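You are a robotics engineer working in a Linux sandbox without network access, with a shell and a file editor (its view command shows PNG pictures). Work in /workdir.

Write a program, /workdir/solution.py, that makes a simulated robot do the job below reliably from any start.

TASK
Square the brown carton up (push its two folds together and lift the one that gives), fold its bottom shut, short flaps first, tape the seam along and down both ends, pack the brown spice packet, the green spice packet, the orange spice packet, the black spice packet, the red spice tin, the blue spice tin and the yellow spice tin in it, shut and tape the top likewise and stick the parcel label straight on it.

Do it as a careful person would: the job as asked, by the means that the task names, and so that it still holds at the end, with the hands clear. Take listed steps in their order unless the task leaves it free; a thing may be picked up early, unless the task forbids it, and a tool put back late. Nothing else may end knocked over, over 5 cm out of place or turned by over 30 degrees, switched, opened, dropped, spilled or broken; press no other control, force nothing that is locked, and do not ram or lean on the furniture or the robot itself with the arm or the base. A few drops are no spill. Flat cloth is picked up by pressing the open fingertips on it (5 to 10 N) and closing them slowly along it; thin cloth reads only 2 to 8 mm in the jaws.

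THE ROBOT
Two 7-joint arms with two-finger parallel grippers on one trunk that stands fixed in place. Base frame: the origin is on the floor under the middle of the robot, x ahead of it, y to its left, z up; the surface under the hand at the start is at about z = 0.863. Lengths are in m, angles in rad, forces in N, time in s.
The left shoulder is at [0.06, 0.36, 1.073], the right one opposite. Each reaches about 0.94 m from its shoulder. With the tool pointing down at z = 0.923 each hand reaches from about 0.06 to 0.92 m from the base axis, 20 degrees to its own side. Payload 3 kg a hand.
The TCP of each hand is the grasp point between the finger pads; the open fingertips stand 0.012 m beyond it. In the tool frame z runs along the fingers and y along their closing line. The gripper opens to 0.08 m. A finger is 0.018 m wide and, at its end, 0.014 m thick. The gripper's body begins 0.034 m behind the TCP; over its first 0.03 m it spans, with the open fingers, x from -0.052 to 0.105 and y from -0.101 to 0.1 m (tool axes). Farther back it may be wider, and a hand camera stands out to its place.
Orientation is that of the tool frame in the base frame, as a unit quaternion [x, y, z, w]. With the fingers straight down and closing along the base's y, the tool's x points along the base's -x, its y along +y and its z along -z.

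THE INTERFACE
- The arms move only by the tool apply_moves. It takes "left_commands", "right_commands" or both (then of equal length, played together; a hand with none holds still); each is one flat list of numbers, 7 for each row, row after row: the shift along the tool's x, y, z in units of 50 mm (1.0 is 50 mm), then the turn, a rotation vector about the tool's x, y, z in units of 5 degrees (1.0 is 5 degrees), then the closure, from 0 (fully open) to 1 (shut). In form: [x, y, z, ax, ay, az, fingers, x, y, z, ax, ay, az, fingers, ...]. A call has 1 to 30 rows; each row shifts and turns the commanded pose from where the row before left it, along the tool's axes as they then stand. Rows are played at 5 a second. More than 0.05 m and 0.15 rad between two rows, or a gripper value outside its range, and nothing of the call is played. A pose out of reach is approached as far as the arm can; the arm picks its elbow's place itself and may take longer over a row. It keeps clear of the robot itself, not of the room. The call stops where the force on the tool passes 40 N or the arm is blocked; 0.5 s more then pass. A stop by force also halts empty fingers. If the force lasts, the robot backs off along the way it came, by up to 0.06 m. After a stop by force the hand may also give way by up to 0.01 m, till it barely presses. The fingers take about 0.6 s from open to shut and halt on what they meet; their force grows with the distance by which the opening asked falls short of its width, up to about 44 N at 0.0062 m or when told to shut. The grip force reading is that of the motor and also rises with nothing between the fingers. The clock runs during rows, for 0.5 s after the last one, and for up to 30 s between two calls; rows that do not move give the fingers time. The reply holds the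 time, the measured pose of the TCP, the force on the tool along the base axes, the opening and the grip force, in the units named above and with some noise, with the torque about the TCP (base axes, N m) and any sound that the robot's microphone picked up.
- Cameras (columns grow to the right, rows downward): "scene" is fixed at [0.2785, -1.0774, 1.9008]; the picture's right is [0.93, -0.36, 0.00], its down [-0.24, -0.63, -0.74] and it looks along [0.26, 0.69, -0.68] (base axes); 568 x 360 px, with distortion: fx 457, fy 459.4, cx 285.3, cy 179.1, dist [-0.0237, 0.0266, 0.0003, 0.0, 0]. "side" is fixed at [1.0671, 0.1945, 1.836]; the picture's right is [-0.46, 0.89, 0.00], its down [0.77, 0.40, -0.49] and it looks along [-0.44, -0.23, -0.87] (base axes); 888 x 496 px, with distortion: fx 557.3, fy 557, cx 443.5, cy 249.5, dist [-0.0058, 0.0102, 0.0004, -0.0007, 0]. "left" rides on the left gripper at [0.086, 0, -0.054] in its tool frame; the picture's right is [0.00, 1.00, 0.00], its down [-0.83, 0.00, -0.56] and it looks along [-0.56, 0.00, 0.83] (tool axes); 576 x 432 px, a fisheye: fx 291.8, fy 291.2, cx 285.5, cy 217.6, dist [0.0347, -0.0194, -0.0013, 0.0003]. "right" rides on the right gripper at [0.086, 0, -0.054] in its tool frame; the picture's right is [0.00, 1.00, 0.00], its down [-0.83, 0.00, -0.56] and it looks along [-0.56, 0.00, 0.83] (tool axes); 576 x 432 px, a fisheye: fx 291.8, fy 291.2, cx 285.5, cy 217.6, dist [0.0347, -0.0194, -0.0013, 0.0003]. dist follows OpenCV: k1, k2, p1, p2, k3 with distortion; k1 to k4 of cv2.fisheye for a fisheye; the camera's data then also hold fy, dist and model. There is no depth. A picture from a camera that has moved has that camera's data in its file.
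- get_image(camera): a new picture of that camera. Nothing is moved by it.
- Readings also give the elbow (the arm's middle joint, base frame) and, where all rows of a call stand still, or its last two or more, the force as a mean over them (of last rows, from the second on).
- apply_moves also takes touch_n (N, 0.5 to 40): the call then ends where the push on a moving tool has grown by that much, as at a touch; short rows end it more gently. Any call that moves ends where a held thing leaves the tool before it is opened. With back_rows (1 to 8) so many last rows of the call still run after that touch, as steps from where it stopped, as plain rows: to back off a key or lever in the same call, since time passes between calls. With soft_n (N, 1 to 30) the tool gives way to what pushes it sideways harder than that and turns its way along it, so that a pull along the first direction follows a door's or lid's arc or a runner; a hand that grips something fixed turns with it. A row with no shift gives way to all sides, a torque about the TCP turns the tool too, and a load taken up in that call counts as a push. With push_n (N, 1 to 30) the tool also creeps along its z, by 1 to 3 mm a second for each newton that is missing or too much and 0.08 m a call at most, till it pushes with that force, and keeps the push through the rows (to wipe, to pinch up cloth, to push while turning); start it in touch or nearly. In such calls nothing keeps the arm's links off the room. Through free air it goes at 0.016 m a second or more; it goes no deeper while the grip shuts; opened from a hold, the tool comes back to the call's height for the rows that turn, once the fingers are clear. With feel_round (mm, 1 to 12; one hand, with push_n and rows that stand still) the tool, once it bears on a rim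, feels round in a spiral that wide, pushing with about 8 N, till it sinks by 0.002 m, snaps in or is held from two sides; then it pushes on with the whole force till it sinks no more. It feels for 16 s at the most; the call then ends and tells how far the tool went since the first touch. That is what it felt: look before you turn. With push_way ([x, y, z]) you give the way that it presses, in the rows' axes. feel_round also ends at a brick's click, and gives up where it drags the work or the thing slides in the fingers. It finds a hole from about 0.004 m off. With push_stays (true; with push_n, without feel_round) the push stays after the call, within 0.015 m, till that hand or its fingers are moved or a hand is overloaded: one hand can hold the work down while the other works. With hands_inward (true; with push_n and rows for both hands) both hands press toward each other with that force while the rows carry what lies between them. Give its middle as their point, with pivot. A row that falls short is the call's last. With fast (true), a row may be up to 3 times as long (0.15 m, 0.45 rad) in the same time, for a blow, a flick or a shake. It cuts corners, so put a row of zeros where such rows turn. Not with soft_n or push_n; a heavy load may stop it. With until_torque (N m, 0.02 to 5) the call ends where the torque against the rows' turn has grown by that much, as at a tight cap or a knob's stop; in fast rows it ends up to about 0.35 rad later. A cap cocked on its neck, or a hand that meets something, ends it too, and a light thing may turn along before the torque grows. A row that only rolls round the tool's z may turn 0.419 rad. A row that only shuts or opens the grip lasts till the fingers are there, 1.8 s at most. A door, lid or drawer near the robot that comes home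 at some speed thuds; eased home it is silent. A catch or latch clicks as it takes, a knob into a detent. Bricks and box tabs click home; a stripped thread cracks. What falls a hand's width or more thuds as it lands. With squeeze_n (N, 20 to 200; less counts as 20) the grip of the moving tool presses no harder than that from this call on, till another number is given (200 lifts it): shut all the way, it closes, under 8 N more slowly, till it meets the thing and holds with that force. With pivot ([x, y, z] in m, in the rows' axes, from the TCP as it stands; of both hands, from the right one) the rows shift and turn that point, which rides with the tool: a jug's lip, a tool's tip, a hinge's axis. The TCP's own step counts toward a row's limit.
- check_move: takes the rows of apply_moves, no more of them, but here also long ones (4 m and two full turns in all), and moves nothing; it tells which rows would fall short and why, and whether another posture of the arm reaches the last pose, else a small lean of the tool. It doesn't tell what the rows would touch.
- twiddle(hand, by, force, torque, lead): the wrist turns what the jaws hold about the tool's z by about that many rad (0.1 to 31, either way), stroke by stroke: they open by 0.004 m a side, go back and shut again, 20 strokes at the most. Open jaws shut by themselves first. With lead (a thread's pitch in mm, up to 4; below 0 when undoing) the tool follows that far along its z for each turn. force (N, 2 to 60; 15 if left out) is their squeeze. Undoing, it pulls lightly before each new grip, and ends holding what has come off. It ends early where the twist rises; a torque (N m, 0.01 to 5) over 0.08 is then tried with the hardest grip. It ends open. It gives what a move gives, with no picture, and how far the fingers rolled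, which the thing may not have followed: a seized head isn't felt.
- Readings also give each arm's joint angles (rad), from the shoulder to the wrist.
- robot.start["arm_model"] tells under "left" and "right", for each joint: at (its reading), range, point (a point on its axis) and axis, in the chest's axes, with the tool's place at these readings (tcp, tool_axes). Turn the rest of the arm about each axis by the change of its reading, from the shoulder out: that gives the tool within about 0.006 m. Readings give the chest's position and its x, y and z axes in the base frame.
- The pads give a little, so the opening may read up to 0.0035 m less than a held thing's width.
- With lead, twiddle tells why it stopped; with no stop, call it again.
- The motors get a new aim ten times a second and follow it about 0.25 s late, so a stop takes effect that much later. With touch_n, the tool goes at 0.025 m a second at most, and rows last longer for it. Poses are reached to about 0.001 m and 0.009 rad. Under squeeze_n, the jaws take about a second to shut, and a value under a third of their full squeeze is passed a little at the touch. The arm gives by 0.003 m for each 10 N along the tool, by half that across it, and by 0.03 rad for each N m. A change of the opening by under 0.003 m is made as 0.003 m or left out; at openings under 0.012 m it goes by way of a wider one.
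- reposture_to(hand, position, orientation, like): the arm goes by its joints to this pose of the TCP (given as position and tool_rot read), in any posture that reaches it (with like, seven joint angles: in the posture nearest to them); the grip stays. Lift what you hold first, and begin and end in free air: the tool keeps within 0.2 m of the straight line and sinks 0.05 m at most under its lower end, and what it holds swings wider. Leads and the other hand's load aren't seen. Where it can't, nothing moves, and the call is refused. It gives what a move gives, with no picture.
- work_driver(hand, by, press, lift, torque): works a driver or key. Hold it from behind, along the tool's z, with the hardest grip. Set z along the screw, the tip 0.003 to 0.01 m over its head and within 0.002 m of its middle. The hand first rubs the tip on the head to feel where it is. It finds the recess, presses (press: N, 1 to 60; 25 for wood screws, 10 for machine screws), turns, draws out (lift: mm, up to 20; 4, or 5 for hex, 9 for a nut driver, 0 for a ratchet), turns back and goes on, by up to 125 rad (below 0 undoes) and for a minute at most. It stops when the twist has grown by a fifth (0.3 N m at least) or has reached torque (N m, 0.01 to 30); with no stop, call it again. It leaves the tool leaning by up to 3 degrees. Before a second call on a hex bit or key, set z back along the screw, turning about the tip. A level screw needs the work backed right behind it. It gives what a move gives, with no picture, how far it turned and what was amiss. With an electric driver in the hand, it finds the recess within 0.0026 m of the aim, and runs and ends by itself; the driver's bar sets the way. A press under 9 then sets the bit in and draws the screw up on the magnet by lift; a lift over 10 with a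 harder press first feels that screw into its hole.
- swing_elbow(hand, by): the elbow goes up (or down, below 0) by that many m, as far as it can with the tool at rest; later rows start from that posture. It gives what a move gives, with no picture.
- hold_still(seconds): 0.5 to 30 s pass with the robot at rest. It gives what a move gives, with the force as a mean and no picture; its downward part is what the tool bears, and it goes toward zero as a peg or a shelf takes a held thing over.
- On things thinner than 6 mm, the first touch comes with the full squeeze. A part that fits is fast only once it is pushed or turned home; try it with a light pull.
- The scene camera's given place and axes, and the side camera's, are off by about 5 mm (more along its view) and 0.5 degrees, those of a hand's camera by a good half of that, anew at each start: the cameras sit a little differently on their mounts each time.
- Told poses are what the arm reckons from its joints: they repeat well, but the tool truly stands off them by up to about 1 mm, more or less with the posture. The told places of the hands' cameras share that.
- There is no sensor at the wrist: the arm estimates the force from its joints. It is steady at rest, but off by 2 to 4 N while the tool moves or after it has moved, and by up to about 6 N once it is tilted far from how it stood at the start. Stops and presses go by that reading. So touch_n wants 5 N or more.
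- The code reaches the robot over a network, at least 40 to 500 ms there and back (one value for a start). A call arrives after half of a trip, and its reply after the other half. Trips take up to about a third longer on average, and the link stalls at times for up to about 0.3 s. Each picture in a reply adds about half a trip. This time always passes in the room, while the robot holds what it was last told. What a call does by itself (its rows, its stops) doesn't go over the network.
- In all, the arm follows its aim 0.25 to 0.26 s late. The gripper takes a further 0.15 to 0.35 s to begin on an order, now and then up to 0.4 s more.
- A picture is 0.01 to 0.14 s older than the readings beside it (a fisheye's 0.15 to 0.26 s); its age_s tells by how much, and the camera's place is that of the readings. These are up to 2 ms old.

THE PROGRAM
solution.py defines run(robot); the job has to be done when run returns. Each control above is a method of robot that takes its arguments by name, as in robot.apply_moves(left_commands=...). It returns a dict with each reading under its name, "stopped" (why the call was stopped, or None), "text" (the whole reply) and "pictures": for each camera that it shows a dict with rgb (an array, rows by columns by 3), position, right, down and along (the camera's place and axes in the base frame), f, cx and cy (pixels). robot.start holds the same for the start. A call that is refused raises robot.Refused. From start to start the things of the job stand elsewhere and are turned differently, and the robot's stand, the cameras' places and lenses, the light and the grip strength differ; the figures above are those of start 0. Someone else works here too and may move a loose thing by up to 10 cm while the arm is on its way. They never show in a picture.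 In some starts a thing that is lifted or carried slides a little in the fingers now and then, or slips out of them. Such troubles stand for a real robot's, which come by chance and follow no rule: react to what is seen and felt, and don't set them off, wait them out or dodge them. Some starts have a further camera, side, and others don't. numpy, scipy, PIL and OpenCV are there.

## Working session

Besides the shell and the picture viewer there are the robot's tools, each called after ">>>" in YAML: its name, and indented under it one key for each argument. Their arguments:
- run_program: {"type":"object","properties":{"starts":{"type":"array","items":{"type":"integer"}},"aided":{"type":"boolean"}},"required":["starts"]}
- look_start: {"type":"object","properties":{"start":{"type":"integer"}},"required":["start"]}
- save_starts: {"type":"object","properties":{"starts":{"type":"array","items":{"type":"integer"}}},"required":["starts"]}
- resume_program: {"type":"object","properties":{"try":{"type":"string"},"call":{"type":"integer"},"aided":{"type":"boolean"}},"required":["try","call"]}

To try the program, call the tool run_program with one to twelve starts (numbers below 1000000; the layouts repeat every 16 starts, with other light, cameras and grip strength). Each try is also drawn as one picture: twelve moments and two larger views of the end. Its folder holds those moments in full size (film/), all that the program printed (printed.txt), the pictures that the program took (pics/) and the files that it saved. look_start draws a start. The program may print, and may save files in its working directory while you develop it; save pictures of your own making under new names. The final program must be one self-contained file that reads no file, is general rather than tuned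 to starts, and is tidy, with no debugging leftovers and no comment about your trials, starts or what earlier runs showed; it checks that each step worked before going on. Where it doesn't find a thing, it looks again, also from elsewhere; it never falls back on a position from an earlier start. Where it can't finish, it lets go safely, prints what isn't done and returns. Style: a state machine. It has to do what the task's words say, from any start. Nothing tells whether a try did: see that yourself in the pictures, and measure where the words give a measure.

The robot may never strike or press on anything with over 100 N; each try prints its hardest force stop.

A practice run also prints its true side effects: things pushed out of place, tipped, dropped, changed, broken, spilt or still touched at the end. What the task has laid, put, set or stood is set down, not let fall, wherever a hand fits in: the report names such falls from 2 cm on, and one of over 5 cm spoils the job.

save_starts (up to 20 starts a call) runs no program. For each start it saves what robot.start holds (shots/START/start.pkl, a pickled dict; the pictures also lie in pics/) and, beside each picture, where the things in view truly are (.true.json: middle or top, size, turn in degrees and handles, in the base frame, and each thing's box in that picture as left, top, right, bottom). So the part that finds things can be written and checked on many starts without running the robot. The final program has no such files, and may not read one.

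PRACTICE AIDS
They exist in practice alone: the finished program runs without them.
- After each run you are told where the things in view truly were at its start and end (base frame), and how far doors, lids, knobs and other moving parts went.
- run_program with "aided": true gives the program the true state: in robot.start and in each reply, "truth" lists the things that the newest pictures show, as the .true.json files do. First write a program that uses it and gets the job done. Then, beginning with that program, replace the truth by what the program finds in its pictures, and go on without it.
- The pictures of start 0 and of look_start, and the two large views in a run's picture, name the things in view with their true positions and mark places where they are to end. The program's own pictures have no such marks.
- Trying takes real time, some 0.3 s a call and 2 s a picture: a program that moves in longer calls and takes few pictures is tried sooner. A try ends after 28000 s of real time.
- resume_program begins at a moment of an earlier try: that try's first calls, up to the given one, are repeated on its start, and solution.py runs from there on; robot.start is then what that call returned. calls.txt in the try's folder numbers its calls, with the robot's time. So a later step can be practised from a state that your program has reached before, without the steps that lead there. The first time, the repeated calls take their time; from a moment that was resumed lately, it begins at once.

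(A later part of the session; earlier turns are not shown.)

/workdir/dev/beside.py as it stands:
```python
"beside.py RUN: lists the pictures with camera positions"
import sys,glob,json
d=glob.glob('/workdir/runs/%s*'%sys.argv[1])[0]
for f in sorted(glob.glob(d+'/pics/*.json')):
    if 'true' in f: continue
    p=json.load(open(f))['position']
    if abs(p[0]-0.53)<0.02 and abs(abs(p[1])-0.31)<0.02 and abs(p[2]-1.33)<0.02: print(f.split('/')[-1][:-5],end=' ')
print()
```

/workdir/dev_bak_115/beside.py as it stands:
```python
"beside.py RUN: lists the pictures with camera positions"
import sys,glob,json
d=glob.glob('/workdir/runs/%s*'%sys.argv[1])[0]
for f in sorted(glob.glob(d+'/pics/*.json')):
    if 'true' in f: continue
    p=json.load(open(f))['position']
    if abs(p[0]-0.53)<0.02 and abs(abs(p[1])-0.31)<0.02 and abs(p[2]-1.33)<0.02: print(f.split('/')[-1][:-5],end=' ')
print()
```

>>> run_program:
  starts: [95,102,103,104,105,106,107,108,109,110,111,112]

```text
start 95: the program ran to its end; ended at 1668 s after 686 calls; force stops 0; side effects: none; picture: runs/116_start95/film.png
truly, at the start (base frame, m): spice packet middle [0.812, 0.264, 0.882], turned -168.0 degrees; brown carton inside top [0.676, 0.085, 0.951], turned -112.0 degrees; spice packet middle [0.691, 0.396, 0.882], turned -150.0 degrees; spice packet middle [0.856, 0.394, 0.882], turned 54.0 degrees; spice packet middle [0.924, 0.271, 0.882], turned 106.0 degrees; spice tin middle [0.586, 0.283, 0.882], turned -41.0 degrees; spice tin middle [0.529, 0.142, 0.882], turned 144.0 degrees; spice tin middle [0.525, 0.41, 0.882], turned 77.0 degrees; parcel label middle [0.717, -0.557, 0.938], turned -87.0 degrees; brown carton right bottom flap middle [0.556, -0.088,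 0.868], turned to -0.0 degrees (shut 90.0, open 0.0); brown carton back bottom flap middle [0.566, -0.054, 0.875], turned to 0.0 degrees (shut 90.0, open 0.0); brown carton right wall middle [0.639, -0.122, 0.868], turned to 2.0 degrees (shut 90.0, open 0.0); brown carton back wall middle [0.652, -0.09, 0.875], turned to 178.0 degrees (shut 90.0, open 0.0); brown carton right top flap middle [0.722, -0.156, 0.868], turned to -0.0 degrees (shut 90.0, open 0.0); brown carton back top flap middle [0.739, -0.125, 0.875], turned to 0.0 degrees (shut 90.0, open 0.0); red tape gun middle [0.646, -0.37, 0.892], turned 5.0 degrees
truly, at the end (base frame, m): brown carton middle [0.533, -0.069, 0.915], turned 176.0 degrees; spice packet middle [0.631, 0.056, 0.889], turned -79.0 degrees; brown carton inside top [0.54, 0.017, 0.871], turned 176.0 degrees; spice packet middle [0.448, 0.068, 0.889], turned -100.0 degrees; spice packet middle [0.493, 0.065, 0.889], turned 81.0 degrees; spice packet middle [0.557, 0.057, 0.887], turned 85.0 degrees; spice tin middle [0.629, -0.017, 0.89], turned -83.0 degrees; spice tin middle [0.449, 0.001, 0.89], turned 97.0 degrees; parcel label middle [0.533, -0.023, 0.968], turned -94.0 degrees; red tape gun middle [0.649, -0.366, 0.892], turned 4.0 degrees; label feeder middle [0.743, -0.556, 0.9], turned -87.0 degrees; brown carton back top flap middle [0.541, 0.061, 0.966], turned to 90.2 degrees (shut 90.0, open 0.0); brown carton right top flap middle [0.461, 0.024, 0.962], turned to 90.0 degrees (shut 90.0, open 0.0); brown carton back wall middle [0.545, 0.104, 0.915], turned to 90.7 degrees (shut 90.0, open 0.0); brown carton left top flap middle [0.617, 0.011, 0.962], turned to 90.0 degrees (shut 90.0, open 0.0); brown carton front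 top flap middle [0.537, -0.026, 0.966], turned to 90.2 degrees (shut 90.0, open 0.0)
truly, parts that move: brown carton right bottom flap turns from 90 (shut) to 0 (open) degrees: -0 at the start, -3.1 to 118.7 on the way, 89.7 at the end; brown carton back bottom flap turns from 90 (shut) to 0 (open) degrees: 0 at the start, -0.3 to 90.3 on the way, 90 at the end; brown carton right wall turns from 90 (shut) to 0 (open) degrees: 2 at the start, 2 to 131.1 on the way, 89.3 at the end; brown carton back wall turns from 90 (shut) to 0 (open) degrees: 178 at the start, 90.1 to 178 on the way, 90.7 at the end; brown carton right top flap turns from 90 (shut) to 0 (open) degrees: -0 at the start, -0 to 117.7 on the way, 90 at the end; brown carton back top flap turns from 90 (shut) to 0 (open) degrees: 0 at the start, 0 to 90.3 on the way, 90.2 at the end; brown carton left bottom flap turns from 90 (shut) to 0 (open) degrees: 0 at the start, -0.6 to 116.5 on the way, 89.7 at the end; brown carton front bottom flap turns from 90 (shut) to 0 (open) degrees: 0 at the start, 0 to 90.3 on the way, 90 at the end
clear: not where it was: black
pack: not where it was: green
pack: the held thing has slipped out
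pack: there is no room to shift: black
pack: there is no room to shift: black
pack: there is no room to shift: black
pack: there is no room to shift: black
pack: the held thing has slipped out
pack: the held thing has slipped out

start 102: the program ran to its end; ended at 1238 s after 491 calls; force stops 0; side effects: none; picture: runs/116_start102/film.png
truly, at the start (base frame, m): spice packet middle [0.708, 0.224, 0.882], turned -28.0 degrees; brown carton inside top [0.626, -0.049, 0.951], turned -168.0 degrees; spice packet middle [0.566, 0.284, 0.882], turned 103.0 degrees; spice packet middle [0.859, 0.293, 0.882], turned -109.0 degrees; spice packet middle [0.709, 0.306, 0.882], turned -5.0 degrees; spice tin middle [0.523, 0.146, 0.882], turned 130.0 degrees; spice tin middle [0.701, 0.403, 0.882], turned -22.0 degrees; spice tin middle [0.463, 0.252, 0.882], turned -148.0 degrees; parcel label middle [0.7, -0.567, 0.938], turned -86.0 degrees; brown carton left wall middle [0.67, -0.085, 0.872], turned to 2.0 degrees (shut 90.0, open 0.0); brown carton left top flap middle [0.688, -0.173, 0.872], turned to 0.0 degrees (shut 90.0, open 0.0); brown carton left bottom flap middle [0.651, 0.003, 0.872], turned to 0.0 degrees (shut 90.0, open 0.0); brown carton front top flap middle [0.655, -0.185, 0.865], turned to 0.0 degrees (shut 90.0, open 0.0); brown carton front bottom flap middle [0.616, -0.001, 0.865], turned to 0.0 degrees (shut 90.0, open 0.0); carton leaflet middle [0.928, -0.041, 0.996], turned -87.0 degrees; brown carton back wall middle [0.469, -0.128, 0.875], turned to 178.0 degrees (shut 90.0, open 0.0)
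truly, at the end (base frame, m): brown carton middle [0.53, -0.067, 0.915], turned 176.0 degrees; spice packet middle [0.447, 0.068, 0.889], turned -103.0 degrees; spice packet middle [0.491, 0.063, 0.889], turned -103.0 degrees; spice packet middle [0.554, 0.056, 0.887], turned 85.0 degrees; spice tin middle [0.448, 0.001, 0.89], turned -83.0 degrees; spice tin middle [0.537, -0.008, 0.886], turned 175.0 degrees; parcel label middle [0.53, -0.02, 0.968], turned -94.0 degrees; red tape gun middle [0.586, -0.377, 0.892], turned 15.0 degrees; label feeder middle [0.726, -0.565, 0.9], turned -86.0 degrees; brown carton back top flap middle [0.538, 0.063, 0.966], turned to 90.2 degrees (shut 90.0, open 0.0); brown carton right top flap middle [0.458, 0.026, 0.962], turned to 90.0 degrees (shut 90.0, open 0.0); brown carton left top flap middle [0.614, 0.013, 0.962], turned to 90.0 degrees (shut 90.0, open 0.0); brown carton back wall middle [0.542, 0.107, 0.915], turned to 90.8 degrees (shut 90.0, open 0.0); brown carton front top flap middle [0.534, -0.024, 0.966], turned to 90.2 degrees (shut 90.0, open 0.0)
truly, parts that move: brown carton left wall turns from 90 (shut) to 0 (open) degrees: 2 at the start, 2 to 131.5 on the way, 89.2 at the end; brown carton left top flap turns from 90 (shut) to 0 (open) degrees: 0 at the start, -1.5 to 120 on the way, 90 at the end; brown carton left bottom flap turns from 90 (shut) to 0 (open) degrees: 0 at the start, -0.3 to 118.6 on the way, 89.7 at the end; brown carton front top flap turns from 90 (shut) to 0 (open) degrees: 0 at the start, 0 to 90.3 on the way, 90.2 at the end; brown carton front bottom flap turns from 90 (shut) to 0 (open) degrees: 0 at the start, 0 to 90.3 on the way, 90 at the end; brown carton back wall turns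 from 90 (shut) to 0 (open) degrees: 178 at the start, 90.2 to 178 on the way, 90.8 at the end; brown carton back top flap turns from 90 (shut) to 0 (open) degrees: 0 at the start, 0 to 90.3 on the way, 90.2 at the end; utensil drawer slides from 0 (shut) to 224 (open) mm: 0 at the start, 0 to 0 on the way, 0 at the end
clear: not where it was: orange

start 103: the program ran to its end; ended at 1240 s after 464 calls; force stops 0; side effects: none; picture: runs/116_start103/film.png
truly, at the start (base frame, m): brown carton middle [0.656, 0.046, 0.865], turned -88.0 degrees; spice packet middle [0.707, 0.297, 0.882], turned -91.0 degrees; brown carton inside top [0.611, 0.045, 0.951], turned -88.0 degrees; spice packet middle [0.894, 0.273, 0.882], turned 27.0 degrees; spice packet middle [0.767, 0.421, 0.882], turned 178.0 degrees; spice packet middle [0.664, 0.414, 0.882], turned -151.0 degrees; spice tin middle [0.626, 0.216, 0.882], turned 27.0 degrees; spice tin middle [0.478, 0.198, 0.882], turned 113.0 degrees; spice tin middle [0.567, 0.301, 0.882], turned 73.0 degrees; parcel label middle [0.785, -0.483, 0.938], turned -97.0 degrees; brown carton back bottom flap middle [0.568, -0.127, 0.875], turned to 0.0 degrees (shut 90.0, open 0.0); brown carton right bottom flap middle [0.573, -0.162, 0.868], turned to -0.0 degrees (shut 90.0, open 0.0); brown carton front bottom flap middle [0.562, 0.043, 0.865], turned to 0.0 degrees (shut 90.0, open 0.0); brown carton back wall middle [0.662, -0.123, 0.875], turned to 178.0 degrees (shut 90.0, open 0.0); brown carton left bottom flap middle [0.564, 0.078, 0.872], turned to 0.0 degrees (shut 90.0, open 0.0); brown carton left wall middle [0.654, 0.081, 0.872], turned to 2.0 degrees (shut 90.0, open 0.0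)
truly, at the end (base frame, m): brown carton middle [0.53, -0.066, 0.915], turned 175.0 degrees; spice packet middle [0.629, 0.057, 0.889], turned 101.0 degrees; brown carton inside top [0.537, 0.02, 0.871], turned 175.0 degrees; spice packet middle [0.446, 0.066, 0.889], turned -101.0 degrees; spice packet middle [0.555, 0.056, 0.887], turned -94.0 degrees; spice tin middle [0.626, -0.015, 0.89], turned -16.0 degrees; spice tin middle [0.446, -0.001, 0.89], turned 97.0 degrees; spice tin middle [0.537, -0.01, 0.886], turned 33.0 degrees; parcel label middle [0.53, -0.019, 0.968], turned -94.0 degrees; red tape gun middle [0.655, -0.312, 0.892], turned 10.0 degrees; label feeder middle [0.811, -0.486, 0.9], turned -97.0 degrees; brown carton back top flap middle [0.54, 0.064, 0.966], turned to 90.2 degrees (shut 90.0, open 0.0); brown carton right top flap middle [0.459, 0.027, 0.962], turned to 90.0 degrees (shut 90.0, open 0.0); brown carton left top flap middle [0.615, 0.014, 0.962], turned to 90.0 degrees (shut 90.0, open 0.0); brown carton back wall middle [0.543, 0.107, 0.915], turned to 90.4 degrees (shut 90.0, open 0.0); brown carton front top flap middle [0.534, -0.023, 0.966], turned to 90.2 degrees (shut 90.0, open 0.0)
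truly, parts that move: brown carton back bottom flap turns from 90 (shut) to 0 (open) degrees: 0 at the start, -1.3 to 90.3 on the way, 90 at the end; brown carton right bottom flap turns from 90 (shut) to 0 (open) degrees: -0 at the start, -1.2 to 121.5 on the way, 89.7 at the end; brown carton front bottom flap turns from 90 (shut) to 0 (open) degrees: 0 at the start, 0 to 90.3 on the way, 90 at the end; brown carton back wall turns from 90 (shut) to 0 (open) degrees: 178 at the start, 90.4 to 178 on the way, 90.4 at the end; brown carton left bottom flap turns from 90 (shut) to 0 (open) degrees: 0 at the start, -1 to 116.7 on the way, 89.7 at the end; brown carton left wall turns from 90 (shut) to 0 (open) degrees: 2 at the start, 2 to 132 on the way, 89.6 at the end; brown carton left top flap turns from 90 (shut) to 0 (open) degrees: 0 at the start, -1.5 to 120.8 on the way, 90 at the end; brown carton front top flap turns from 90 (shut) to 0 (open) degrees: 0 at the start, 0 to 90.3 on the way, 90.2 at the end

start 104: the program ran to its end; ended at 1158 s after 462 calls; force stops 0; side effects: none; picture: runs/116_start104/film.png
truly, at the start (base frame, m): brown carton middle [0.622, -0.019, 0.865], turned -53.0 degrees; spice packet middle [0.685, 0.235, 0.882], turned 6.0 degrees; brown carton inside top [0.586, -0.046, 0.951], turned -53.0 degrees; spice packet middle [0.69, 0.411, 0.882], turned -150.0 degrees; spice packet middle [0.789, 0.151, 0.882], turned -61.0 degrees; spice packet middle [0.727, 0.323, 0.882], turned 95.0 degrees; spice tin middle [0.596, 0.255, 0.882], turned -120.0 degrees; spice tin middle [0.511, 0.193, 0.882], turned -50.0 degrees; spice tin middle [0.554, 0.352, 0.882], turned 173.0 degrees; parcel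 label middle [0.694, -0.57, 0.938], turned -87.0 degrees; brown carton back bottom flap middle [0.648, -0.211, 0.875], turned to 0.0 degrees (shut 90.0, open 0.0); brown carton back wall middle [0.724, -0.155, 0.875], turned to 178.0 degrees (shut 90.0, open 0.0); brown carton right bottom flap middle [0.672, -0.237, 0.868], turned to -0.0 degrees (shut 90.0, open 0.0); brown carton right wall middle [0.745, -0.184, 0.868], turned to 2.0 degrees (shut 90.0, open 0.0); brown carton front bottom flap middle [0.547, -0.075, 0.865], turned to 0.0 degrees (shut 90.0, open 0.0); brown carton left bottom flap middle [0.529, -0.045, 0.872], turned to 0.0 degrees (shut 90.0, open 0.0)
truly, at the end (base frame, m): brown carton middle [0.532, -0.067, 0.915], turned 176.0 degrees; spice packet middle [0.628, 0.058, 0.889], turned -75.0 degrees; brown carton inside top [0.538, 0.02, 0.871], turned 176.0 degrees; spice packet middle [0.448, 0.074, 0.889], turned 78.0 degrees; spice packet middle [0.493, 0.063, 0.889], turned 78.0 degrees; spice packet middle [0.555, 0.057, 0.887], turned -95.0 degrees; spice tin middle [0.627, -0.018, 0.89], turned -173.0 degrees; spice tin middle [0.444, -0.004, 0.89], turned -61.0 degrees; spice tin middle [0.536, -0.007, 0.886], turned 121.0 degrees; parcel label middle [0.534, -0.019, 0.968], turned -94.0 degrees; red tape gun middle [0.67, -0.402, 0.892], turned 5.0 degrees; label feeder middle [0.72, -0.568, 0.9], turned -87.0 degrees; brown carton back top flap middle [0.54, 0.064, 0.966], turned to 90.2 degrees (shut 90.0, open 0.0); brown carton right top flap middle [0.459, 0.026, 0.962], turned to 90.0 degrees (shut 90.0, open 0.0); brown carton left top flap middle [0.616, 0.014, 0.962], turned to 90.0 degrees (shut 90.0, open 0.0);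 brown carton back wall middle [0.544, 0.107, 0.915], turned to 90.4 degrees (shut 90.0, open 0.0)
truly, parts that move: brown carton back bottom flap turns from 90 (shut) to 0 (open) degrees: 0 at the start, -0.5 to 90.3 on the way, 90 at the end; brown carton back wall turns from 90 (shut) to 0 (open) degrees: 178 at the start, 90.3 to 178 on the way, 90.4 at the end; brown carton right bottom flap turns from 90 (shut) to 0 (open) degrees: -0 at the start, -2.1 to 118.2 on the way, 89.7 at the end; brown carton right wall turns from 90 (shut) to 0 (open) degrees: 2 at the start, 2 to 131.2 on the way, 89.6 at the end; brown carton front bottom flap turns from 90 (shut) to 0 (open) degrees: 0 at the start, 0 to 90.3 on the way, 90 at the end; brown carton left bottom flap turns from 90 (shut) to 0 (open) degrees: 0 at the start, -1.3 to 116.5 on the way, 89.7 at the end; brown carton left top flap turns from 90 (shut) to 0 (open) degrees: 0 at the start, -1.3 to 119.1 on the way, 90 at the end; brown carton front top flap turns from 90 (shut) to 0 (open) degrees: 0 at the start, 0 to 90.3 on the way, 90.2 at the end

start 105: the program ran to its end; ended at 1126 s after 490 calls; force stops 0; side effects: none; picture: runs/116_start105/film.png
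truly, at the start (base frame, m): brown carton middle [0.523, 0.017, 0.865], turned -170.0 degrees; spice packet middle [0.733, 0.089, 0.882], turned 162.0 degrees; brown carton inside top [0.516, 0.061, 0.951], turned -170.0 degrees; spice packet middle [0.501, 0.277, 0.882], turned 72.0 degrees; spice packet middle [0.704, 0.201, 0.882], turned 146.0 degrees; spice packet middle [0.704, 0.363, 0.882], turned 146.0 degrees; spice tin middle [0.374, 0.256, 0.882], turned 169.0 degrees; spice tin middle [0.605, 0.312, 0.882], turned -57.0 degrees; spice tin middle [0.426, 0.386, 0.882], turned -28.0 degrees; parcel label middle [0.679, -0.554, 0.938], turned -94.0 degrees; red tape gun middle [0.531, -0.283, 0.892], turned 17.0 degrees; brown carton left top flap middle [0.573, -0.066, 0.872], turned to 0.0 degrees (shut 90.0, open 0.0); brown carton front top flap middle [0.539, -0.076, 0.865], turned to 0.0 degrees (shut 90.0, open 0.0); brown carton left wall middle [0.558, 0.023, 0.872], turned to 2.0 degrees (shut 90.0, open 0.0); brown carton back top flap middle [0.372, -0.105, 0.875], turned to 0.0 degrees (shut 90.0, open 0.0); brown carton left bottom flap middle [0.543, 0.112, 0.872], turned to 0.0 degrees (shut 90.0, open 0.0)
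truly, at the end (base frame, m): brown carton middle [0.531, -0.07, 0.915], turned 175.0 degrees; spice packet middle [0.63, 0.055, 0.889], turned -79.0 degrees; brown carton inside top [0.538, 0.017, 0.871], turned 175.0 degrees; spice packet middle [0.45, 0.071, 0.889], turned -105.0 degrees; spice packet middle [0.495, 0.063, 0.889], turned 76.0 degrees; spice packet middle [0.556, 0.055, 0.887], turned -95.0 degrees; spice tin middle [0.627, -0.022, 0.89], turned 141.0 degrees; spice tin middle [0.446, -0.005, 0.89], turned -128.0 degrees; spice tin middle [0.537, -0.01, 0.886], turned -77.0 degrees; parcel label middle [0.532, -0.023, 0.968], turned -95.0 degrees; label feeder middle [0.705, -0.556, 0.9], turned -94.0 degrees; red tape gun middle [0.537, -0.279, 0.892], turned 17.0 degrees; brown carton back top flap middle [0.541, 0.06, 0.966], turned to 90.2 degrees (shut 90.0, open 0.0); brown carton right top flap middle [0.459, 0.023, 0.962], turned to 90.0 degrees (shut 90.0, open 0.0); brown carton left top flap middle [0.616, 0.01, 0.962], turned to 90.0 degrees (shut 90.0, open 0.0); brown carton back wall middle [0.544, 0.103, 0.915], turned to 90.3 degrees (shut 90.0, open 0.0)
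truly, parts that move: brown carton left top flap turns from 90 (shut) to 0 (open) degrees: 0 at the start, -1.5 to 118.5 on the way, 90 at the end; brown carton front top flap turns from 90 (shut) to 0 (open) degrees: 0 at the start, 0 to 90.3 on the way, 90.2 at the end; brown carton left wall turns from 90 (shut) to 0 (open) degrees: 2 at the start, 2 to 131.6 on the way, 89.7 at the end; brown carton back top flap turns from 90 (shut) to 0 (open) degrees: 0 at the start, 0 to 90.3 on the way, 90.2 at the end; brown carton left bottom flap turns from 90 (shut) to 0 (open) degrees: 0 at the start, -1.3 to 113.8 on the way, 89.7 at the end; brown carton front bottom flap turns from 90 (shut) to 0 (open) degrees: 0 at the start, 0 to 90.3 on the way, 90 at the end; brown carton back bottom flap turns from 90 (shut) to 0 (open) degrees: 0 at the start, -0.6 to 90.3 on the way, 90 at the end; brown carton back wall turns from 90 (shut) to 0 (open) degrees: 178 at the start, 90.2 to 178 on the way, 90.3 at the end

start 106: the program ran to its end; ended at 1064 s after 460 calls; force stops 0; side effects: none; picture: runs/116_start106/film.png
truly, at the start (base frame, m): brown carton middle [0.589, -0.013, 0.865], turned -83.0 degrees; spice packet middle [0.392, 0.288, 0.882], turned 67.0 degrees; brown carton inside top [0.544, -0.019, 0.951], turned -83.0 degrees; spice packet middle [0.592, 0.161, 0.882], turned -166.0 degrees; spice packet middle [0.726, 0.348, 0.882], turned 74.0 degrees; spice packet middle [0.814, 0.129, 0.882], turned 39.0 degrees; spice tin middle [0.616, 0.285, 0.882], turned -92.0 degrees; spice tin middle [0.676, 0.196, 0.882], turned 101.0 degrees; spice tin middle [0.525, 0.281, 0.882], turned -117.0 degrees; parcel label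 middle [0.758, -0.556, 0.938], turned -87.0 degrees; brown carton back top flap middle [0.704, -0.169, 0.875], turned to 0.0 degrees (shut 90.0, open 0.0); brown carton back wall middle [0.611, -0.182, 0.875], turned to 178.0 degrees (shut 90.0, open 0.0); brown carton right top flap middle [0.704, -0.205, 0.868], turned to -0.0 degrees (shut 90.0, open 0.0); brown carton back bottom flap middle [0.518, -0.194, 0.875], turned to 0.0 degrees (shut 90.0, open 0.0); brown carton front top flap middle [0.682, -0.001, 0.865], turned to 0.0 degrees (shut 90.0, open 0.0); brown carton right bottom flap middle [0.526, -0.228, 0.868], turned to -0.0 degrees (shut 90.0, open 0.0)
truly, at the end (base frame, m): brown carton middle [0.53, -0.068, 0.915], turned 176.0 degrees; spice packet middle [0.626, 0.056, 0.889], turned -76.0 degrees; brown carton inside top [0.535, 0.019, 0.871], turned 176.0 degrees; spice packet middle [0.446, 0.067, 0.889], turned -105.0 degrees; spice packet middle [0.491, 0.06, 0.889], turned -105.0 degrees; spice packet middle [0.553, 0.054, 0.887], turned 87.0 degrees; spice tin middle [0.624, -0.017, 0.89], turned -128.0 degrees; spice tin middle [0.446, -0.01, 0.89], turned 53.0 degrees; spice tin middle [0.536, -0.012, 0.886], turned -158.0 degrees; parcel label middle [0.53, -0.021, 0.968], turned -94.0 degrees; red tape gun middle [0.581, -0.381, 0.892], turned 5.0 degrees; label feeder middle [0.784, -0.555, 0.9], turned -87.0 degrees; brown carton back top flap middle [0.537, 0.062, 0.966], turned to 90.2 degrees (shut 90.0, open 0.0); brown carton right top flap middle [0.456, 0.024, 0.962], turned to 90.0 degrees (shut 90.0, open 0.0); brown carton left top flap middle [0.613, 0.013, 0.962], turned to 90.0 degrees (shut 90.0, open 0.0); brown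 carton back wall middle [0.54, 0.105, 0.915], turned to 90.4 degrees (shut 90.0, open 0.0)
truly, parts that move: brown carton back top flap turns from 90 (shut) to 0 (open) degrees: 0 at the start, 0 to 90.3 on the way, 90.2 at the end; brown carton back wall turns from 90 (shut) to 0 (open) degrees: 178 at the start, 89.6 to 178 on the way, 90.4 at the end; brown carton right top flap turns from 90 (shut) to 0 (open) degrees: -0 at the start, -0 to 116 on the way, 90 at the end; brown carton back bottom flap turns from 90 (shut) to 0 (open) degrees: 0 at the start, -0.6 to 90.3 on the way, 90 at the end; brown carton front top flap turns from 90 (shut) to 0 (open) degrees: 0 at the start, -1.5 to 90.3 on the way, 90.2 at the end; brown carton right bottom flap turns from 90 (shut) to 0 (open) degrees: -0 at the start, -0.7 to 120.3 on the way, 89.7 at the end; brown carton left bottom flap turns from 90 (shut) to 0 (open) degrees: 0 at the start, -0.4 to 116.5 on the way, 89.7 at the end; brown carton left top flap turns from 90 (shut) to 0 (open) degrees: 0 at the start, -1.5 to 120.8 on the way, 90 at the end
clear: not where it was: blue

start 107: the program ran to its end; ended at 1291 s after 563 calls; force stops 0; side effects: none; picture: runs/116_start107/film.png
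truly, at the start (base frame, m): brown carton middle [0.596, 0.032, 0.865], turned -109.0 degrees; spice packet middle [0.882, 0.293, 0.882], turned -171.0 degrees; brown carton inside top [0.554, 0.046, 0.951], turned -109.0 degrees; spice packet middle [0.487, 0.441, 0.882], turned -3.0 degrees; spice packet middle [0.762, 0.311, 0.882], turned -59.0 degrees; spice packet middle [0.601, 0.336, 0.882], turned 151.0 degrees; spice tin middle [0.557, 0.252, 0.882], turned -176.0 degrees; spice tin middle [0.494, 0.345, 0.882], turned 33.0 degrees; spice tin middle [0.672, 0.216, 0.882], turned -134.0 degrees; parcel label middle [0.68, -0.49, 0.938], turned -106.0 degrees; brown carton back wall middle [0.541, -0.129, 0.875], turned to 178.0 degrees (shut 90.0, open 0.0); brown carton back bottom flap middle [0.452, -0.099, 0.875], turned to 0.0 degrees (shut 90.0, open 0.0); brown carton front bottom flap middle [0.507, 0.062, 0.865], turned to 0.0 degrees (shut 90.0, open 0.0); brown carton left wall middle [0.607, 0.065, 0.872], turned to 2.0 degrees (shut 90.0, open 0.0); brown carton left bottom flap middle [0.522, 0.094, 0.872], turned to 0.0 degrees (shut 90.0, open 0.0); brown carton back top flap middle [0.63, -0.159, 0.875], turned to 0.0 degrees (shut 90.0, open 0.0)
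truly, at the end (base frame, m): brown carton middle [0.533, -0.064, 0.915], turned 175.0 degrees; spice packet middle [0.633, 0.058, 0.889], turned 102.0 degrees; brown carton inside top [0.541, 0.022, 0.871], turned 175.0 degrees; spice packet middle [0.455, 0.076, 0.889], turned -109.0 degrees; spice packet middle [0.498, 0.067, 0.889], turned 71.0 degrees; spice packet middle [0.56, 0.058, 0.887], turned -96.0 degrees; spice tin middle [0.628, -0.02, 0.89], turned 141.0 degrees; spice tin middle [0.451, -0.001, 0.89], turned -17.0 degrees; spice tin middle [0.54, -0.008, 0.886], turned -177.0 degrees; parcel label middle [0.534, -0.019, 0.969], turned -96.0 degrees; red tape gun middle [0.585, -0.359, 0.892], turned 4.0 degrees; label feeder middle [0.705, -0.497, 0.9], turned -106.0 degrees; brown carton back top flap middle [0.543, 0.066, 0.966], turned to 90.2 degrees (shut 90.0, open 0.0); brown carton right top flap middle [0.462, 0.03, 0.962], turned to 90.0 degrees (shut 90.0, open 0.0); brown carton left top flap middle [0.619, 0.015, 0.962], turned to 90.0 degrees (shut 90.0, open 0.0); brown carton back wall middle [0.547, 0.109, 0.915], turned to 90.8 degrees (shut 90.0, open 0.0)
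truly, parts that move: brown carton back wall turns from 90 (shut) to 0 (open) degrees: 178 at the start, 90.5 to 178 on the way, 90.8 at the end; brown carton back bottom flap turns from 90 (shut) to 0 (open) degrees: 0 at the start, -0.9 to 90.3 on the way, 90 at the end; brown carton front bottom flap turns from 90 (shut) to 0 (open) degrees: 0 at the start, 0 to 90.3 on the way, 90 at the end; brown carton left wall turns from 90 (shut) to 0 (open) degrees: 2 at the start, 2 to 130.9 on the way, 89.2 at the end; brown carton left bottom flap turns from 90 (shut) to 0 (open) degrees: 0 at the start, -0.7 to 120.3 on the way, 89.7 at the end; brown carton back top flap turns from 90 (shut) to 0 (open) degrees: 0 at the start, 0 to 90.3 on the way, 90.2 at the end; brown carton right top flap turns from 90 (shut) to 0 (open) degrees: -0 at the start, -0.3 to 117.4 on the way, 90 at the end; brown carton left top flap turns from 90 (shut) to 0 (open) degrees: 0 at the start, -1.5 to 118 on the way, 90 at the end
pack: the held thing has slipped out
pack: not where it was: brown
pack: the held thing has slipped out

start 108: the program ran to its end; ended at 1039 s after 471 calls; force stops 0; side effects: none; picture: runs/116_start108/film.png
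truly, at the start (base frame, m): brown carton middle [0.602, 0.064, 0.865], turned -100.0 degrees; spice packet middle [0.744, 0.444, 0.882], turned 120.0 degrees; brown carton inside top [0.558, 0.072, 0.951], turned -100.0 degrees; spice packet middle [0.47, 0.273, 0.882], turned -100.0 degrees; spice packet middle [0.468, 0.425, 0.882], turned 10.0 degrees; spice packet middle [0.712, 0.275, 0.882], turned -146.0 degrees; spice tin middle [0.392, 0.135, 0.882], turned -170.0 degrees; spice tin middle [0.362, 0.234, 0.882], turned -122.0 degrees; spice tin middle [0.604, 0.298, 0.882], turned -111.0 degrees; parcel label middle [0.671, -0.505, 0.938], turned -93.0 degrees; brown carton back wall middle [0.571, -0.103, 0.875], turned to 178.0 degrees (shut 90.0, open 0.0); brown carton back bottom flap middle [0.479, -0.086, 0.875], turned to 0.0 degrees (shut 90.0, open 0.0); brown carton back top flap middle [0.663, -0.12, 0.875], turned to 0.0 degrees (shut 90.0, open 0.0); brown carton left bottom flap middle [0.52, 0.115, 0.872], turned to 0.0 degrees (shut 90.0, open 0.0); brown carton front bottom flap middle [0.51, 0.081, 0.865], turned to 0.0 degrees (shut 90.0, open 0.0); brown carton left wall middle [0.609, 0.099, 0.872], turned to 2.0 degrees (shut 90.0, open 0.0)
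truly, at the end (base frame, m): brown carton middle [0.535, -0.067, 0.915], turned 176.0 degrees; spice packet middle [0.625, 0.054, 0.889], turned -85.0 degrees; brown carton inside top [0.541, 0.02, 0.871], turned 176.0 degrees; spice packet middle [0.449, 0.067, 0.889], turned 79.0 degrees; spice packet middle [0.494, 0.063, 0.889], turned 79.0 degrees; spice packet middle [0.557, 0.055, 0.887], turned -94.0 degrees; spice tin middle [0.629, -0.018, 0.89], turned 164.0 degrees; spice tin middle [0.452, -0.006, 0.89], turned -150.0 degrees; spice tin middle [0.541, -0.01, 0.886], turned -159.0 degrees; parcel label middle [0.536, -0.02, 0.968], turned -93.0 degrees; label feeder middle [0.697, -0.506, 0.9], turned -93.0 degrees; red tape gun middle [0.565, -0.334, 0.892], turned -3.0 degrees; brown carton back top flap middle [0.542, 0.064, 0.966], turned to 90.2 degrees (shut 90.0, open 0.0); brown carton right top flap middle [0.462, 0.026, 0.962], turned to 90.0 degrees (shut 90.0, open 0.0); brown carton back wall middle [0.545, 0.107, 0.915], turned to 90.7 degrees (shut 90.0, open 0.0); brown carton left top flap middle [0.618, 0.014, 0.962], turned to 90.0 degrees (shut 90.0, open 0.0)
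truly, parts that move: brown carton back wall turns from 90 (shut) to 0 (open) degrees: 178 at the start, 90.2 to 178 on the way, 90.7 at the end; brown carton back bottom flap turns from 90 (shut) to 0 (open) degrees: 0 at the start, -1.4 to 90.3 on the way, 90 at the end; brown carton back top flap turns from 90 (shut) to 0 (open) degrees: 0 at the start, 0 to 90.3 on the way, 90.2 at the end; brown carton left bottom flap turns from 90 (shut) to 0 (open) degrees: 0 at the start, -0.1 to 122.6 on the way, 89.7 at the end; brown carton front bottom flap turns from 90 (shut) to 0 (open) degrees: 0 at the start, 0 to 90.3 on the way, 90 at the end; brown carton left wall turns from 90 (shut) to 0 (open) degrees: 2 at the start, 2 to 132 on the way, 89.3 at the end; brown carton left top flap turns from 90 (shut) to 0 (open) degrees: 0 at the start, -1.5 to 115.2 on the way, 90 at the end; brown carton front top flap turns from 90 (shut) to 0 (open) degrees: 0 at the start, 0 to 90.3 on the way, 90.2 at the end
pack: the held thing has slipped out
tape: the held thing has slipped out

start 109: the program ran to its end; ended at 1034 s after 462 calls; force stops 0; side effects: none; picture: runs/116_start109/film.png
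truly, at the start (base frame, m): brown carton middle [0.66, -0.014, 0.865], turned -94.0 degrees; spice packet middle [0.698, 0.412, 0.882], turned -110.0 degrees; brown carton inside top [0.616, -0.012, 0.951], turned -94.0 degrees; spice packet middle [0.385, 0.196, 0.882], turned -85.0 degrees; spice packet middle [0.552, 0.324, 0.882], turned 158.0 degrees; spice packet middle [0.877, 0.267, 0.882], turned 15.0 degrees; spice tin middle [0.707, 0.309, 0.882], turned -158.0 degrees; spice tin middle [0.514, 0.208, 0.882], turned 66.0 degrees; spice tin middle [0.603, 0.212, 0.882], turned 60.0 degrees; parcel label middle [0.691, -0.551, 0.938], turned -88.0 degrees; brown carton front bottom flap middle [0.567, -0.009, 0.865], turned to 0.0 degrees (shut 90.0, open 0.0); brown carton left bottom flap middle [0.573, 0.026, 0.872], turned to 0.0 degrees (shut 90.0, open 0.0); brown carton back bottom flap middle [0.556, -0.178, 0.875], turned to 0.0 degrees (shut 90.0, open 0.0); brown carton right bottom flap middle [0.558, -0.213, 0.868], turned to -0.0 degrees (shut 90.0, open 0.0); brown carton left wall middle [0.663, 0.021, 0.872], turned to 2.0 degrees (shut 90.0, open 0.0); brown carton back wall middle [0.65, -0.184, 0.875], turned to 178.0 degrees (shut 90.0, open 0.0)
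truly, at the end (base frame, m): brown carton middle [0.531, -0.068, 0.915], turned 176.0 degrees; spice packet middle [0.631, 0.053, 0.889], turned 94.0 degrees; brown carton inside top [0.537, 0.019, 0.871], turned 176.0 degrees; spice packet middle [0.444, 0.069, 0.889], turned 82.0 degrees; spice packet middle [0.492, 0.063, 0.889], turned -97.0 degrees; spice packet middle [0.554, 0.057, 0.887], turned 86.0 degrees; spice tin middle [0.626, -0.018, 0.89], turned 147.0 degrees; spice tin middle [0.447, -0.002, 0.89], turned 30.0 degrees; spice tin middle [0.536, -0.02, 0.886], turned 74.0 degrees; parcel label middle [0.53, -0.022, 0.968], turned -95.0 degrees; red tape gun middle [0.612, -0.376, 0.892], turned 12.0 degrees; label feeder middle [0.717, -0.55, 0.9], turned -88.0 degrees; brown carton back top flap middle [0.539, 0.062, 0.966], turned to 90.2 degrees (shut 90.0, open 0.0); brown carton right top flap middle [0.458, 0.025, 0.962], turned to 90.0 degrees (shut 90.0, open 0.0); brown carton left top flap middle [0.615, 0.012, 0.962], turned to 90.0 degrees (shut 90.0, open 0.0); brown carton back wall middle [0.542, 0.105, 0.915], turned to 90.7 degrees (shut 90.0, open 0.0)
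truly, parts that move: brown carton front bottom flap turns from 90 (shut) to 0 (open) degrees: 0 at the start, 0 to 90.3 on the way, 90 at the end; brown carton left bottom flap turns from 90 (shut) to 0 (open) degrees: 0 at the start, -1 to 120 on the way, 89.7 at the end; brown carton back bottom flap turns from 90 (shut) to 0 (open) degrees: 0 at the start, -1 to 90.3 on the way, 90 at the end; brown carton right bottom flap turns from 90 (shut) to 0 (open) degrees: -0 at the start, -1.7 to 120.1 on the way, 89.7 at the end; brown carton left wall turns from 90 (shut) to 0 (open) degrees: 2 at the start, 2 to 131.9 on the way, 89.3 at the end; brown carton back wall turns from 90 (shut) to 0 (open) degrees: 178 at the start, 90.4 to 178 on the way, 90.7 at the end; brown carton left top flap turns from 90 (shut) to 0 (open) degrees: 0 at the start, -1.5 to 120.3 on the way, 90 at the end; brown carton back top flap turns from 90 (shut) to 0 (open) degrees: 0 at the start, 0 to 90.3 on the way, 90.2 at the end

start 110: the program ran to its end; ended at 1223 s after 543 calls; force stops 1, the hardest at 42 N; side effects: none; picture: runs/116_start110/film.png
truly, at the start (base frame, m): brown carton middle [0.636, -0.056, 0.865], turned -80.0 degrees; spice packet middle [0.773, 0.138, 0.882], turned 167.0 degrees; brown carton inside top [0.593, -0.064, 0.951], turned -80.0 degrees; spice packet middle [0.828, 0.215, 0.882], turned 14.0 degrees; spice packet middle [0.415, 0.107, 0.882], turned 137.0 degrees; spice packet middle [0.704, 0.316, 0.882], turned -113.0 degrees; spice tin middle [0.676, 0.222, 0.882], turned -61.0 degrees; spice tin middle [0.581, 0.179, 0.882], turned -94.0 degrees; spice tin middle [0.561, 0.303, 0.882], turned -105.0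 degrees; parcel label middle [0.676, -0.613, 0.938], turned -89.0 degrees; brown carton back wall middle [0.666, -0.223, 0.875], turned to 178.0 degrees (shut 90.0, open 0.0); brown carton back bottom flap middle [0.574, -0.24, 0.875], turned to 0.0 degrees (shut 90.0, open 0.0); brown carton right wall middle [0.672, -0.258, 0.868], turned to 2.0 degrees (shut 90.0, open 0.0); brown carton back top flap middle [0.758, -0.207, 0.875], turned to 0.0 degrees (shut 90.0, open 0.0); brown carton right bottom flap middle [0.584, -0.274, 0.868], turned to -0.0 degrees (shut 90.0, open 0.0); brown carton left wall middle [0.63, -0.022, 0.872], turned to 2.0 degrees (shut 90.0, open 0.0)
truly, at the end (base frame, m): brown carton middle [0.534, -0.067, 0.915], turned 176.0 degrees; spice packet middle [0.628, 0.058, 0.889], turned -73.0 degrees; brown carton inside top [0.539, 0.02, 0.871], turned 176.0 degrees; spice packet middle [0.45, 0.071, 0.889], turned 75.0 degrees; spice packet middle [0.495, 0.063, 0.889], turned 76.0 degrees; spice packet middle [0.555, 0.055, 0.887], turned 86.0 degrees; spice tin middle [0.63, -0.014, 0.89], turned -106.0 degrees; spice tin middle [0.448, -0.006, 0.89], turned -128.0 degrees; spice tin middle [0.54, -0.009, 0.886], turned -141.0 degrees; parcel label middle [0.533, -0.02, 0.968], turned -94.0 degrees; red tape gun middle [0.777, -0.459, 0.892], turned -3.0 degrees; brown carton back top flap middle [0.541, 0.063, 0.966], turned to 90.2 degrees (shut 90.0, open 0.0); label feeder middle [0.702, -0.613, 0.9], turned -89.0 degrees; brown carton right top flap middle [0.46, 0.025, 0.962], turned to 90.0 degrees (shut 90.0, open 0.0); brown carton left top flap middle [0.617, 0.014, 0.962], turned to 90.0 degrees (shut 90.0, open 0.0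); brown carton back wall middle [0.544, 0.106, 0.915], turned to 90.4 degrees (shut 90.0, open 0.0)
truly, parts that move: brown carton back wall turns from 90 (shut) to 0 (open) degrees: 178 at the start, 48.1 to 178 on the way, 90.4 at the end; brown carton back bottom flap turns from 90 (shut) to 0 (open) degrees: 0 at the start, -0.6 to 90.3 on the way, 90 at the end; brown carton right wall turns from 90 (shut) to 0 (open) degrees: 2 at the start, 2 to 131.9 on the way, 89.6 at the end; brown carton back top flap turns from 90 (shut) to 0 (open) degrees: 0 at the start, 0 to 90.3 on the way, 90.2 at the end; brown carton right bottom flap turns from 90 (shut) to 0 (open) degrees: -0 at the start, -1.2 to 119.7 on the way, 89.7 at the end; brown carton left wall turns from 90 (shut) to 0 (open) degrees: 2 at the start, 2 to 131.9 on the way, 89.6 at the end; brown carton front bottom flap turns from 90 (shut) to 0 (open) degrees: 0 at the start, 0 to 90.3 on the way, 90 at the end; brown carton left bottom flap turns from 90 (shut) to 0 (open) degrees: 0 at the start, -0.6 to 118.2 on the way, 89.7 at the end
pack: the held thing has slipped out
tape: stopped in row 2 (right hand): the force on the tool passed its limit at 42 N (the readings are from after the stop); the commanded pose is now the measured one

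start 111: the program ran to its end; ended at 1031 s after 462 calls; force stops 0; side effects: none; picture: runs/116_start111/film.png
truly, at the start (base frame, m): brown carton middle [0.717, 0.068, 0.865], turned -112.0 degrees; spice packet middle [0.812, 0.264, 0.882], turned -168.0 degrees; brown carton inside top [0.676, 0.085, 0.951], turned -112.0 degrees; spice packet middle [0.691, 0.396, 0.882], turned -150.0 degrees; spice packet middle [0.856, 0.394, 0.882], turned 54.0 degrees; spice packet middle [0.924, 0.271, 0.882], turned 106.0 degrees; spice tin middle [0.586, 0.283, 0.882], turned -41.0 degrees; spice tin middle [0.529, 0.142, 0.882], turned 144.0 degrees; spice tin middle [0.525, 0.411, 0.882], turned 77.0 degrees; parcel label middle [0.717, -0.557, 0.938], turned -87.0 degrees; brown carton back wall middle [0.652, -0.089, 0.875], turned to 178.0 degrees (shut 90.0, open 0.0); brown carton back bottom flap middle [0.566, -0.054, 0.875], turned to 0.0 degrees (shut 90.0, open 0.0); brown carton right wall middle [0.639, -0.122, 0.868], turned to 2.0 degrees (shut 90.0, open 0.0); brown carton right bottom flap middle [0.556, -0.088, 0.868], turned to -0.0 degrees (shut 90.0, open 0.0); brown carton back top flap middle [0.739, -0.125, 0.875], turned to 0.0 degrees (shut 90.0, open 0.0); brown carton right top flap middle [0.722, -0.156, 0.868], turned to -0.0 degrees (shut 90.0, open 0.0)
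truly, at the end (base frame, m): brown carton middle [0.534, -0.068, 0.915], turned 176.0 degrees; spice packet middle [0.63, 0.058, 0.889], turned -78.0 degrees; brown carton inside top [0.54, 0.018, 0.871], turned 176.0 degrees; spice packet middle [0.447, 0.072, 0.889], turned -99.0 degrees; spice packet middle [0.493, 0.066, 0.889], turned 82.0 degrees; spice packet middle [0.557, 0.06, 0.887], turned -93.0 degrees; spice tin middle [0.627, -0.016, 0.89], turned -83.0 degrees; spice tin middle [0.448, -0.005, 0.89], turned 120.0 degrees; spice tin middle [0.538, -0.007, 0.886], turned 23.0 degrees; parcel label middle [0.531, -0.023, 0.968], turned -94.0 degrees; red tape gun middle [0.655, -0.366, 0.892], turned 4.0 degrees; label feeder middle [0.743, -0.555, 0.9], turned -87.0 degrees; brown carton back top flap middle [0.541, 0.062, 0.966], turned to 90.2 degrees (shut 90.0, open 0.0); brown carton right top flap middle [0.46, 0.024, 0.962], turned to 90.0 degrees (shut 90.0, open 0.0); brown carton left top flap middle [0.617, 0.013, 0.962], turned to 90.0 degrees (shut 90.0, open 0.0); brown carton back wall middle [0.543, 0.105, 0.915], turned to 90.9 degrees (shut 90.0, open 0.0)
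truly, parts that move: brown carton back wall turns from 90 (shut) to 0 (open) degrees: 178 at the start, 90.3 to 178 on the way, 90.9 at the end; brown carton back bottom flap turns from 90 (shut) to 0 (open) degrees: 0 at the start, -0.1 to 90.3 on the way, 90 at the end; brown carton right wall turns from 90 (shut) to 0 (open) degrees: 2 at the start, 2 to 132.2 on the way, 89.1 at the end; brown carton right bottom flap turns from 90 (shut) to 0 (open) degrees: -0 at the start, -1.5 to 118.1 on the way, 89.7 at the end; brown carton back top flap turns from 90 (shut) to 0 (open) degrees: 0 at the start, 0 to 90.3 on the way, 90.2 at the end; brown carton right top flap turns from 90 (shut) to 0 (open) degrees: -0 at the start, -0.2 to 123.5 on the way, 90 at the end; brown carton left bottom flap turns from 90 (shut) to 0 (open) degrees: 0 at the start, -1.2 to 121.3 on the way, 89.7 at the end; brown carton front bottom flap turns from 90 (shut) to 0 (open) degrees: 0 at the start, 0 to 90.3 on the way, 90 at the end
clear: not where it was: black

start 112: the program ran to its end; ended at 1150 s after 472 calls; force stops 0; side effects: none; picture: runs/116_start112/film.png
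truly, at the start (base frame, m): brown carton middle [0.641, -0.033, 0.865], turned -95.0 degrees; spice packet middle [0.612, 0.194, 0.882], turned -136.0 degrees; brown carton inside top [0.596, -0.029, 0.951], turned -95.0 degrees; spice packet middle [0.784, 0.318, 0.882], turned 28.0 degrees; spice packet middle [0.709, 0.173, 0.882], turned -159.0 degrees; spice packet middle [0.617, 0.358, 0.882], turned 15.0 degrees; spice tin middle [0.496, 0.38, 0.882], turned 55.0 degrees; spice tin middle [0.414, 0.138, 0.882], turned 64.0 degrees; spice tin middle [0.442, 0.253, 0.882], turned -59.0 degrees; parcel label middle [0.662, -0.548, 0.938], turned -79.0 degrees; brown carton front bottom flap middle [0.547, -0.025, 0.865], turned to 0.0 degrees (shut 90.0, open 0.0); brown carton left bottom flap middle [0.554, 0.01, 0.872], turned to 0.0 degrees (shut 90.0, open 0.0); brown carton left wall middle [0.644, 0.002, 0.872], turned to 2.0 degrees (shut 90.0, open 0.0); brown carton back wall middle [0.626, -0.202, 0.875], turned to 178.0 degrees (shut 90.0, open 0.0); brown carton back bottom flap middle [0.532, -0.194, 0.875], turned to 0.0 degrees (shut 90.0, open 0.0); brown carton front top flap middle [0.734, -0.041, 0.865], turned to 0.0 degrees (shut 90.0, open 0.0)
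truly, at the end (base frame, m): brown carton middle [0.529, -0.067, 0.915], turned 176.0 degrees; spice packet middle [0.629, 0.055, 0.889], turned -87.0 degrees; brown carton inside top [0.535, 0.019, 0.871], turned 176.0 degrees; spice packet middle [0.442, 0.066, 0.889], turned 83.0 degrees; spice packet middle [0.489, 0.064, 0.889], turned -96.0 degrees; spice packet middle [0.553, 0.056, 0.887], turned 87.0 degrees; spice tin middle [0.624, -0.013, 0.89], turned 8.0 degrees; spice tin middle [0.445, -0.006, 0.89], turned 53.0 degrees; spice tin middle [0.536, -0.007, 0.886], turned -92.0 degrees; parcel label middle [0.528, -0.02, 0.968], turned -94.0 degrees; red tape gun middle [0.733, -0.396, 0.892], turned 5.0 degrees; label feeder middle [0.687, -0.543, 0.9], turned -79.0 degrees; brown carton back top flap middle [0.538, 0.063, 0.966], turned to 90.2 degrees (shut 90.0, open 0.0); brown carton right top flap middle [0.456, 0.025, 0.962], turned to 90.0 degrees (shut 90.0, open 0.0); brown carton left top flap middle [0.613, 0.014, 0.962], turned to 90.0 degrees (shut 90.0, open 0.0); brown carton back wall middle [0.54, 0.106, 0.915], turned to 90.2 degrees (shut 90.0, open 0.0)
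truly, parts that move: brown carton front bottom flap turns from 90 (shut) to 0 (open) degrees: 0 at the start, 0 to 90.3 on the way, 90 at the end; brown carton left bottom flap turns from 90 (shut) to 0 (open) degrees: 0 at the start, -0.7 to 116.9 on the way, 89.7 at the end; brown carton left wall turns from 90 (shut) to 0 (open) degrees: 2 at the start, 2 to 131.1 on the way, 89.8 at the end; brown carton back wall turns from 90 (shut) to 0 (open) degrees: 178 at the start, 48.9 to 178 on the way, 90.2 at the end; brown carton back bottom flap turns from 90 (shut) to 0 (open) degrees: 0 at the start, -0.4 to 90.3 on the way, 90 at the end; brown carton front top flap turns from 90 (shut) to 0 (open) degrees: 0 at the start, 0 to 90.3 on the way, 90.2 at the end; brown carton back top flap turns from 90 (shut) to 0 (open) degrees: 0 at the start, 0 to 90.3 on the way, 90.2 at the end; brown carton left top flap turns from 90 (shut) to 0 (open) degrees: 0 at the start, -1.5 to 118.9 on the way, 90 at the end
```

```bash
cd /workdir
for s in 95 102 103 110; do python3 dev/beside.py 116_start$s; done; cat dev/lc.sh; grep -n -i "force\|stop" runs/116_start110/calls.txt | head
```

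```text
056_left 057_right 059_left 060_right 069_left 070_right 073_left 074_right 091_left 092_right 095_left 096_right 111_left 112_right 121_left 122_right 142_left 143_right 203_left 204_right 213_left 214_right 228_right 250_right 263_left 264_right 276_right 298_right 307_right 322_right 331_right 351_left 352_right 373_left 374_right 399_left 400_right 426_left 427_right 453_left 454_right 484_right 501_right 522_right 531_right 551_right 560_right 573_left 574_right 586_right 600_left 601_right 629_right 639_left 640_right 649_left 650_right 667_left 668_right 728_left 729_right 742_left 743_right 
071_left 072_right 084_left 085_right 087_left 088_right 097_left 098_right 100_left 101_right 117_left 118_right 120_left 121_right 134_left 135_right 146_left 147_right 167_left 168_right 226_left 227_right 238_left 239_right 254_right 278_right 288_right 310_right 320_right 335_right 345_right 364_right 385_right 396_right 416_right 425_right 436_left 437_right 445_left 446_right 464_left 465_right 527_left 528_right 540_left 541_right 
062_left 063_right 071_left 072_right 075_left 076_right 093_left 094_right 098_left 099_right 112_left 113_right 122_left 123_right 143_left 144_right 204_left 205_right 215_left 216_right 230_right 252_right 262_right 284_right 296_right 311_right 321_right 340_right 362_right 371_right 391_right 400_right 411_left 412_right 421_left 422_right 440_left 441_right 502_left 503_right 516_left 517_right 
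043_left 044_right 053_left 054_right 056_left 057_right 075_left 076_right 078_left 079_right 092_left 093_right 103_left 104_right 124_left 125_right 197_left 198_right 207_left 208_right 221_right 243_right 253_right 274_right 285_right 301_right 313_right 333_right 346_left 347_right 359_right 381_right 392_right 411_right 421_right 431_left 432_right 441_left 442_right 460_left 461_right 491_left 492_right 568_left 569_right 582_left 583_right 
#!/bin/bash
# compact log: lc.sh RUN FROM TO
d=$(ls -d /workdir/runs/$1* | head -1)
awk -v a=${2:-0} -v b=${3:-99999} '/^#/{n=substr($1,2)+0} n>=a&&n<=b&&!/ img /' $d/log.txt | sed 's/ [a-z]*=[-0-9.]*//g; s/ t90//; s/hand out of reach, approached as far as the arm can//; s/(the readings are from after the stop); the commanded pose is now the measured one//; s/\([0-9]\.[0-9]\{3\}\)[0-9]\([,)]\)/\1\2/g; s/  */ /g' | { [ -n "$C" ] && cat || sed 's/C([^)]*) y[-0-9]*//'; } | cut -c1-${W:-230}
```

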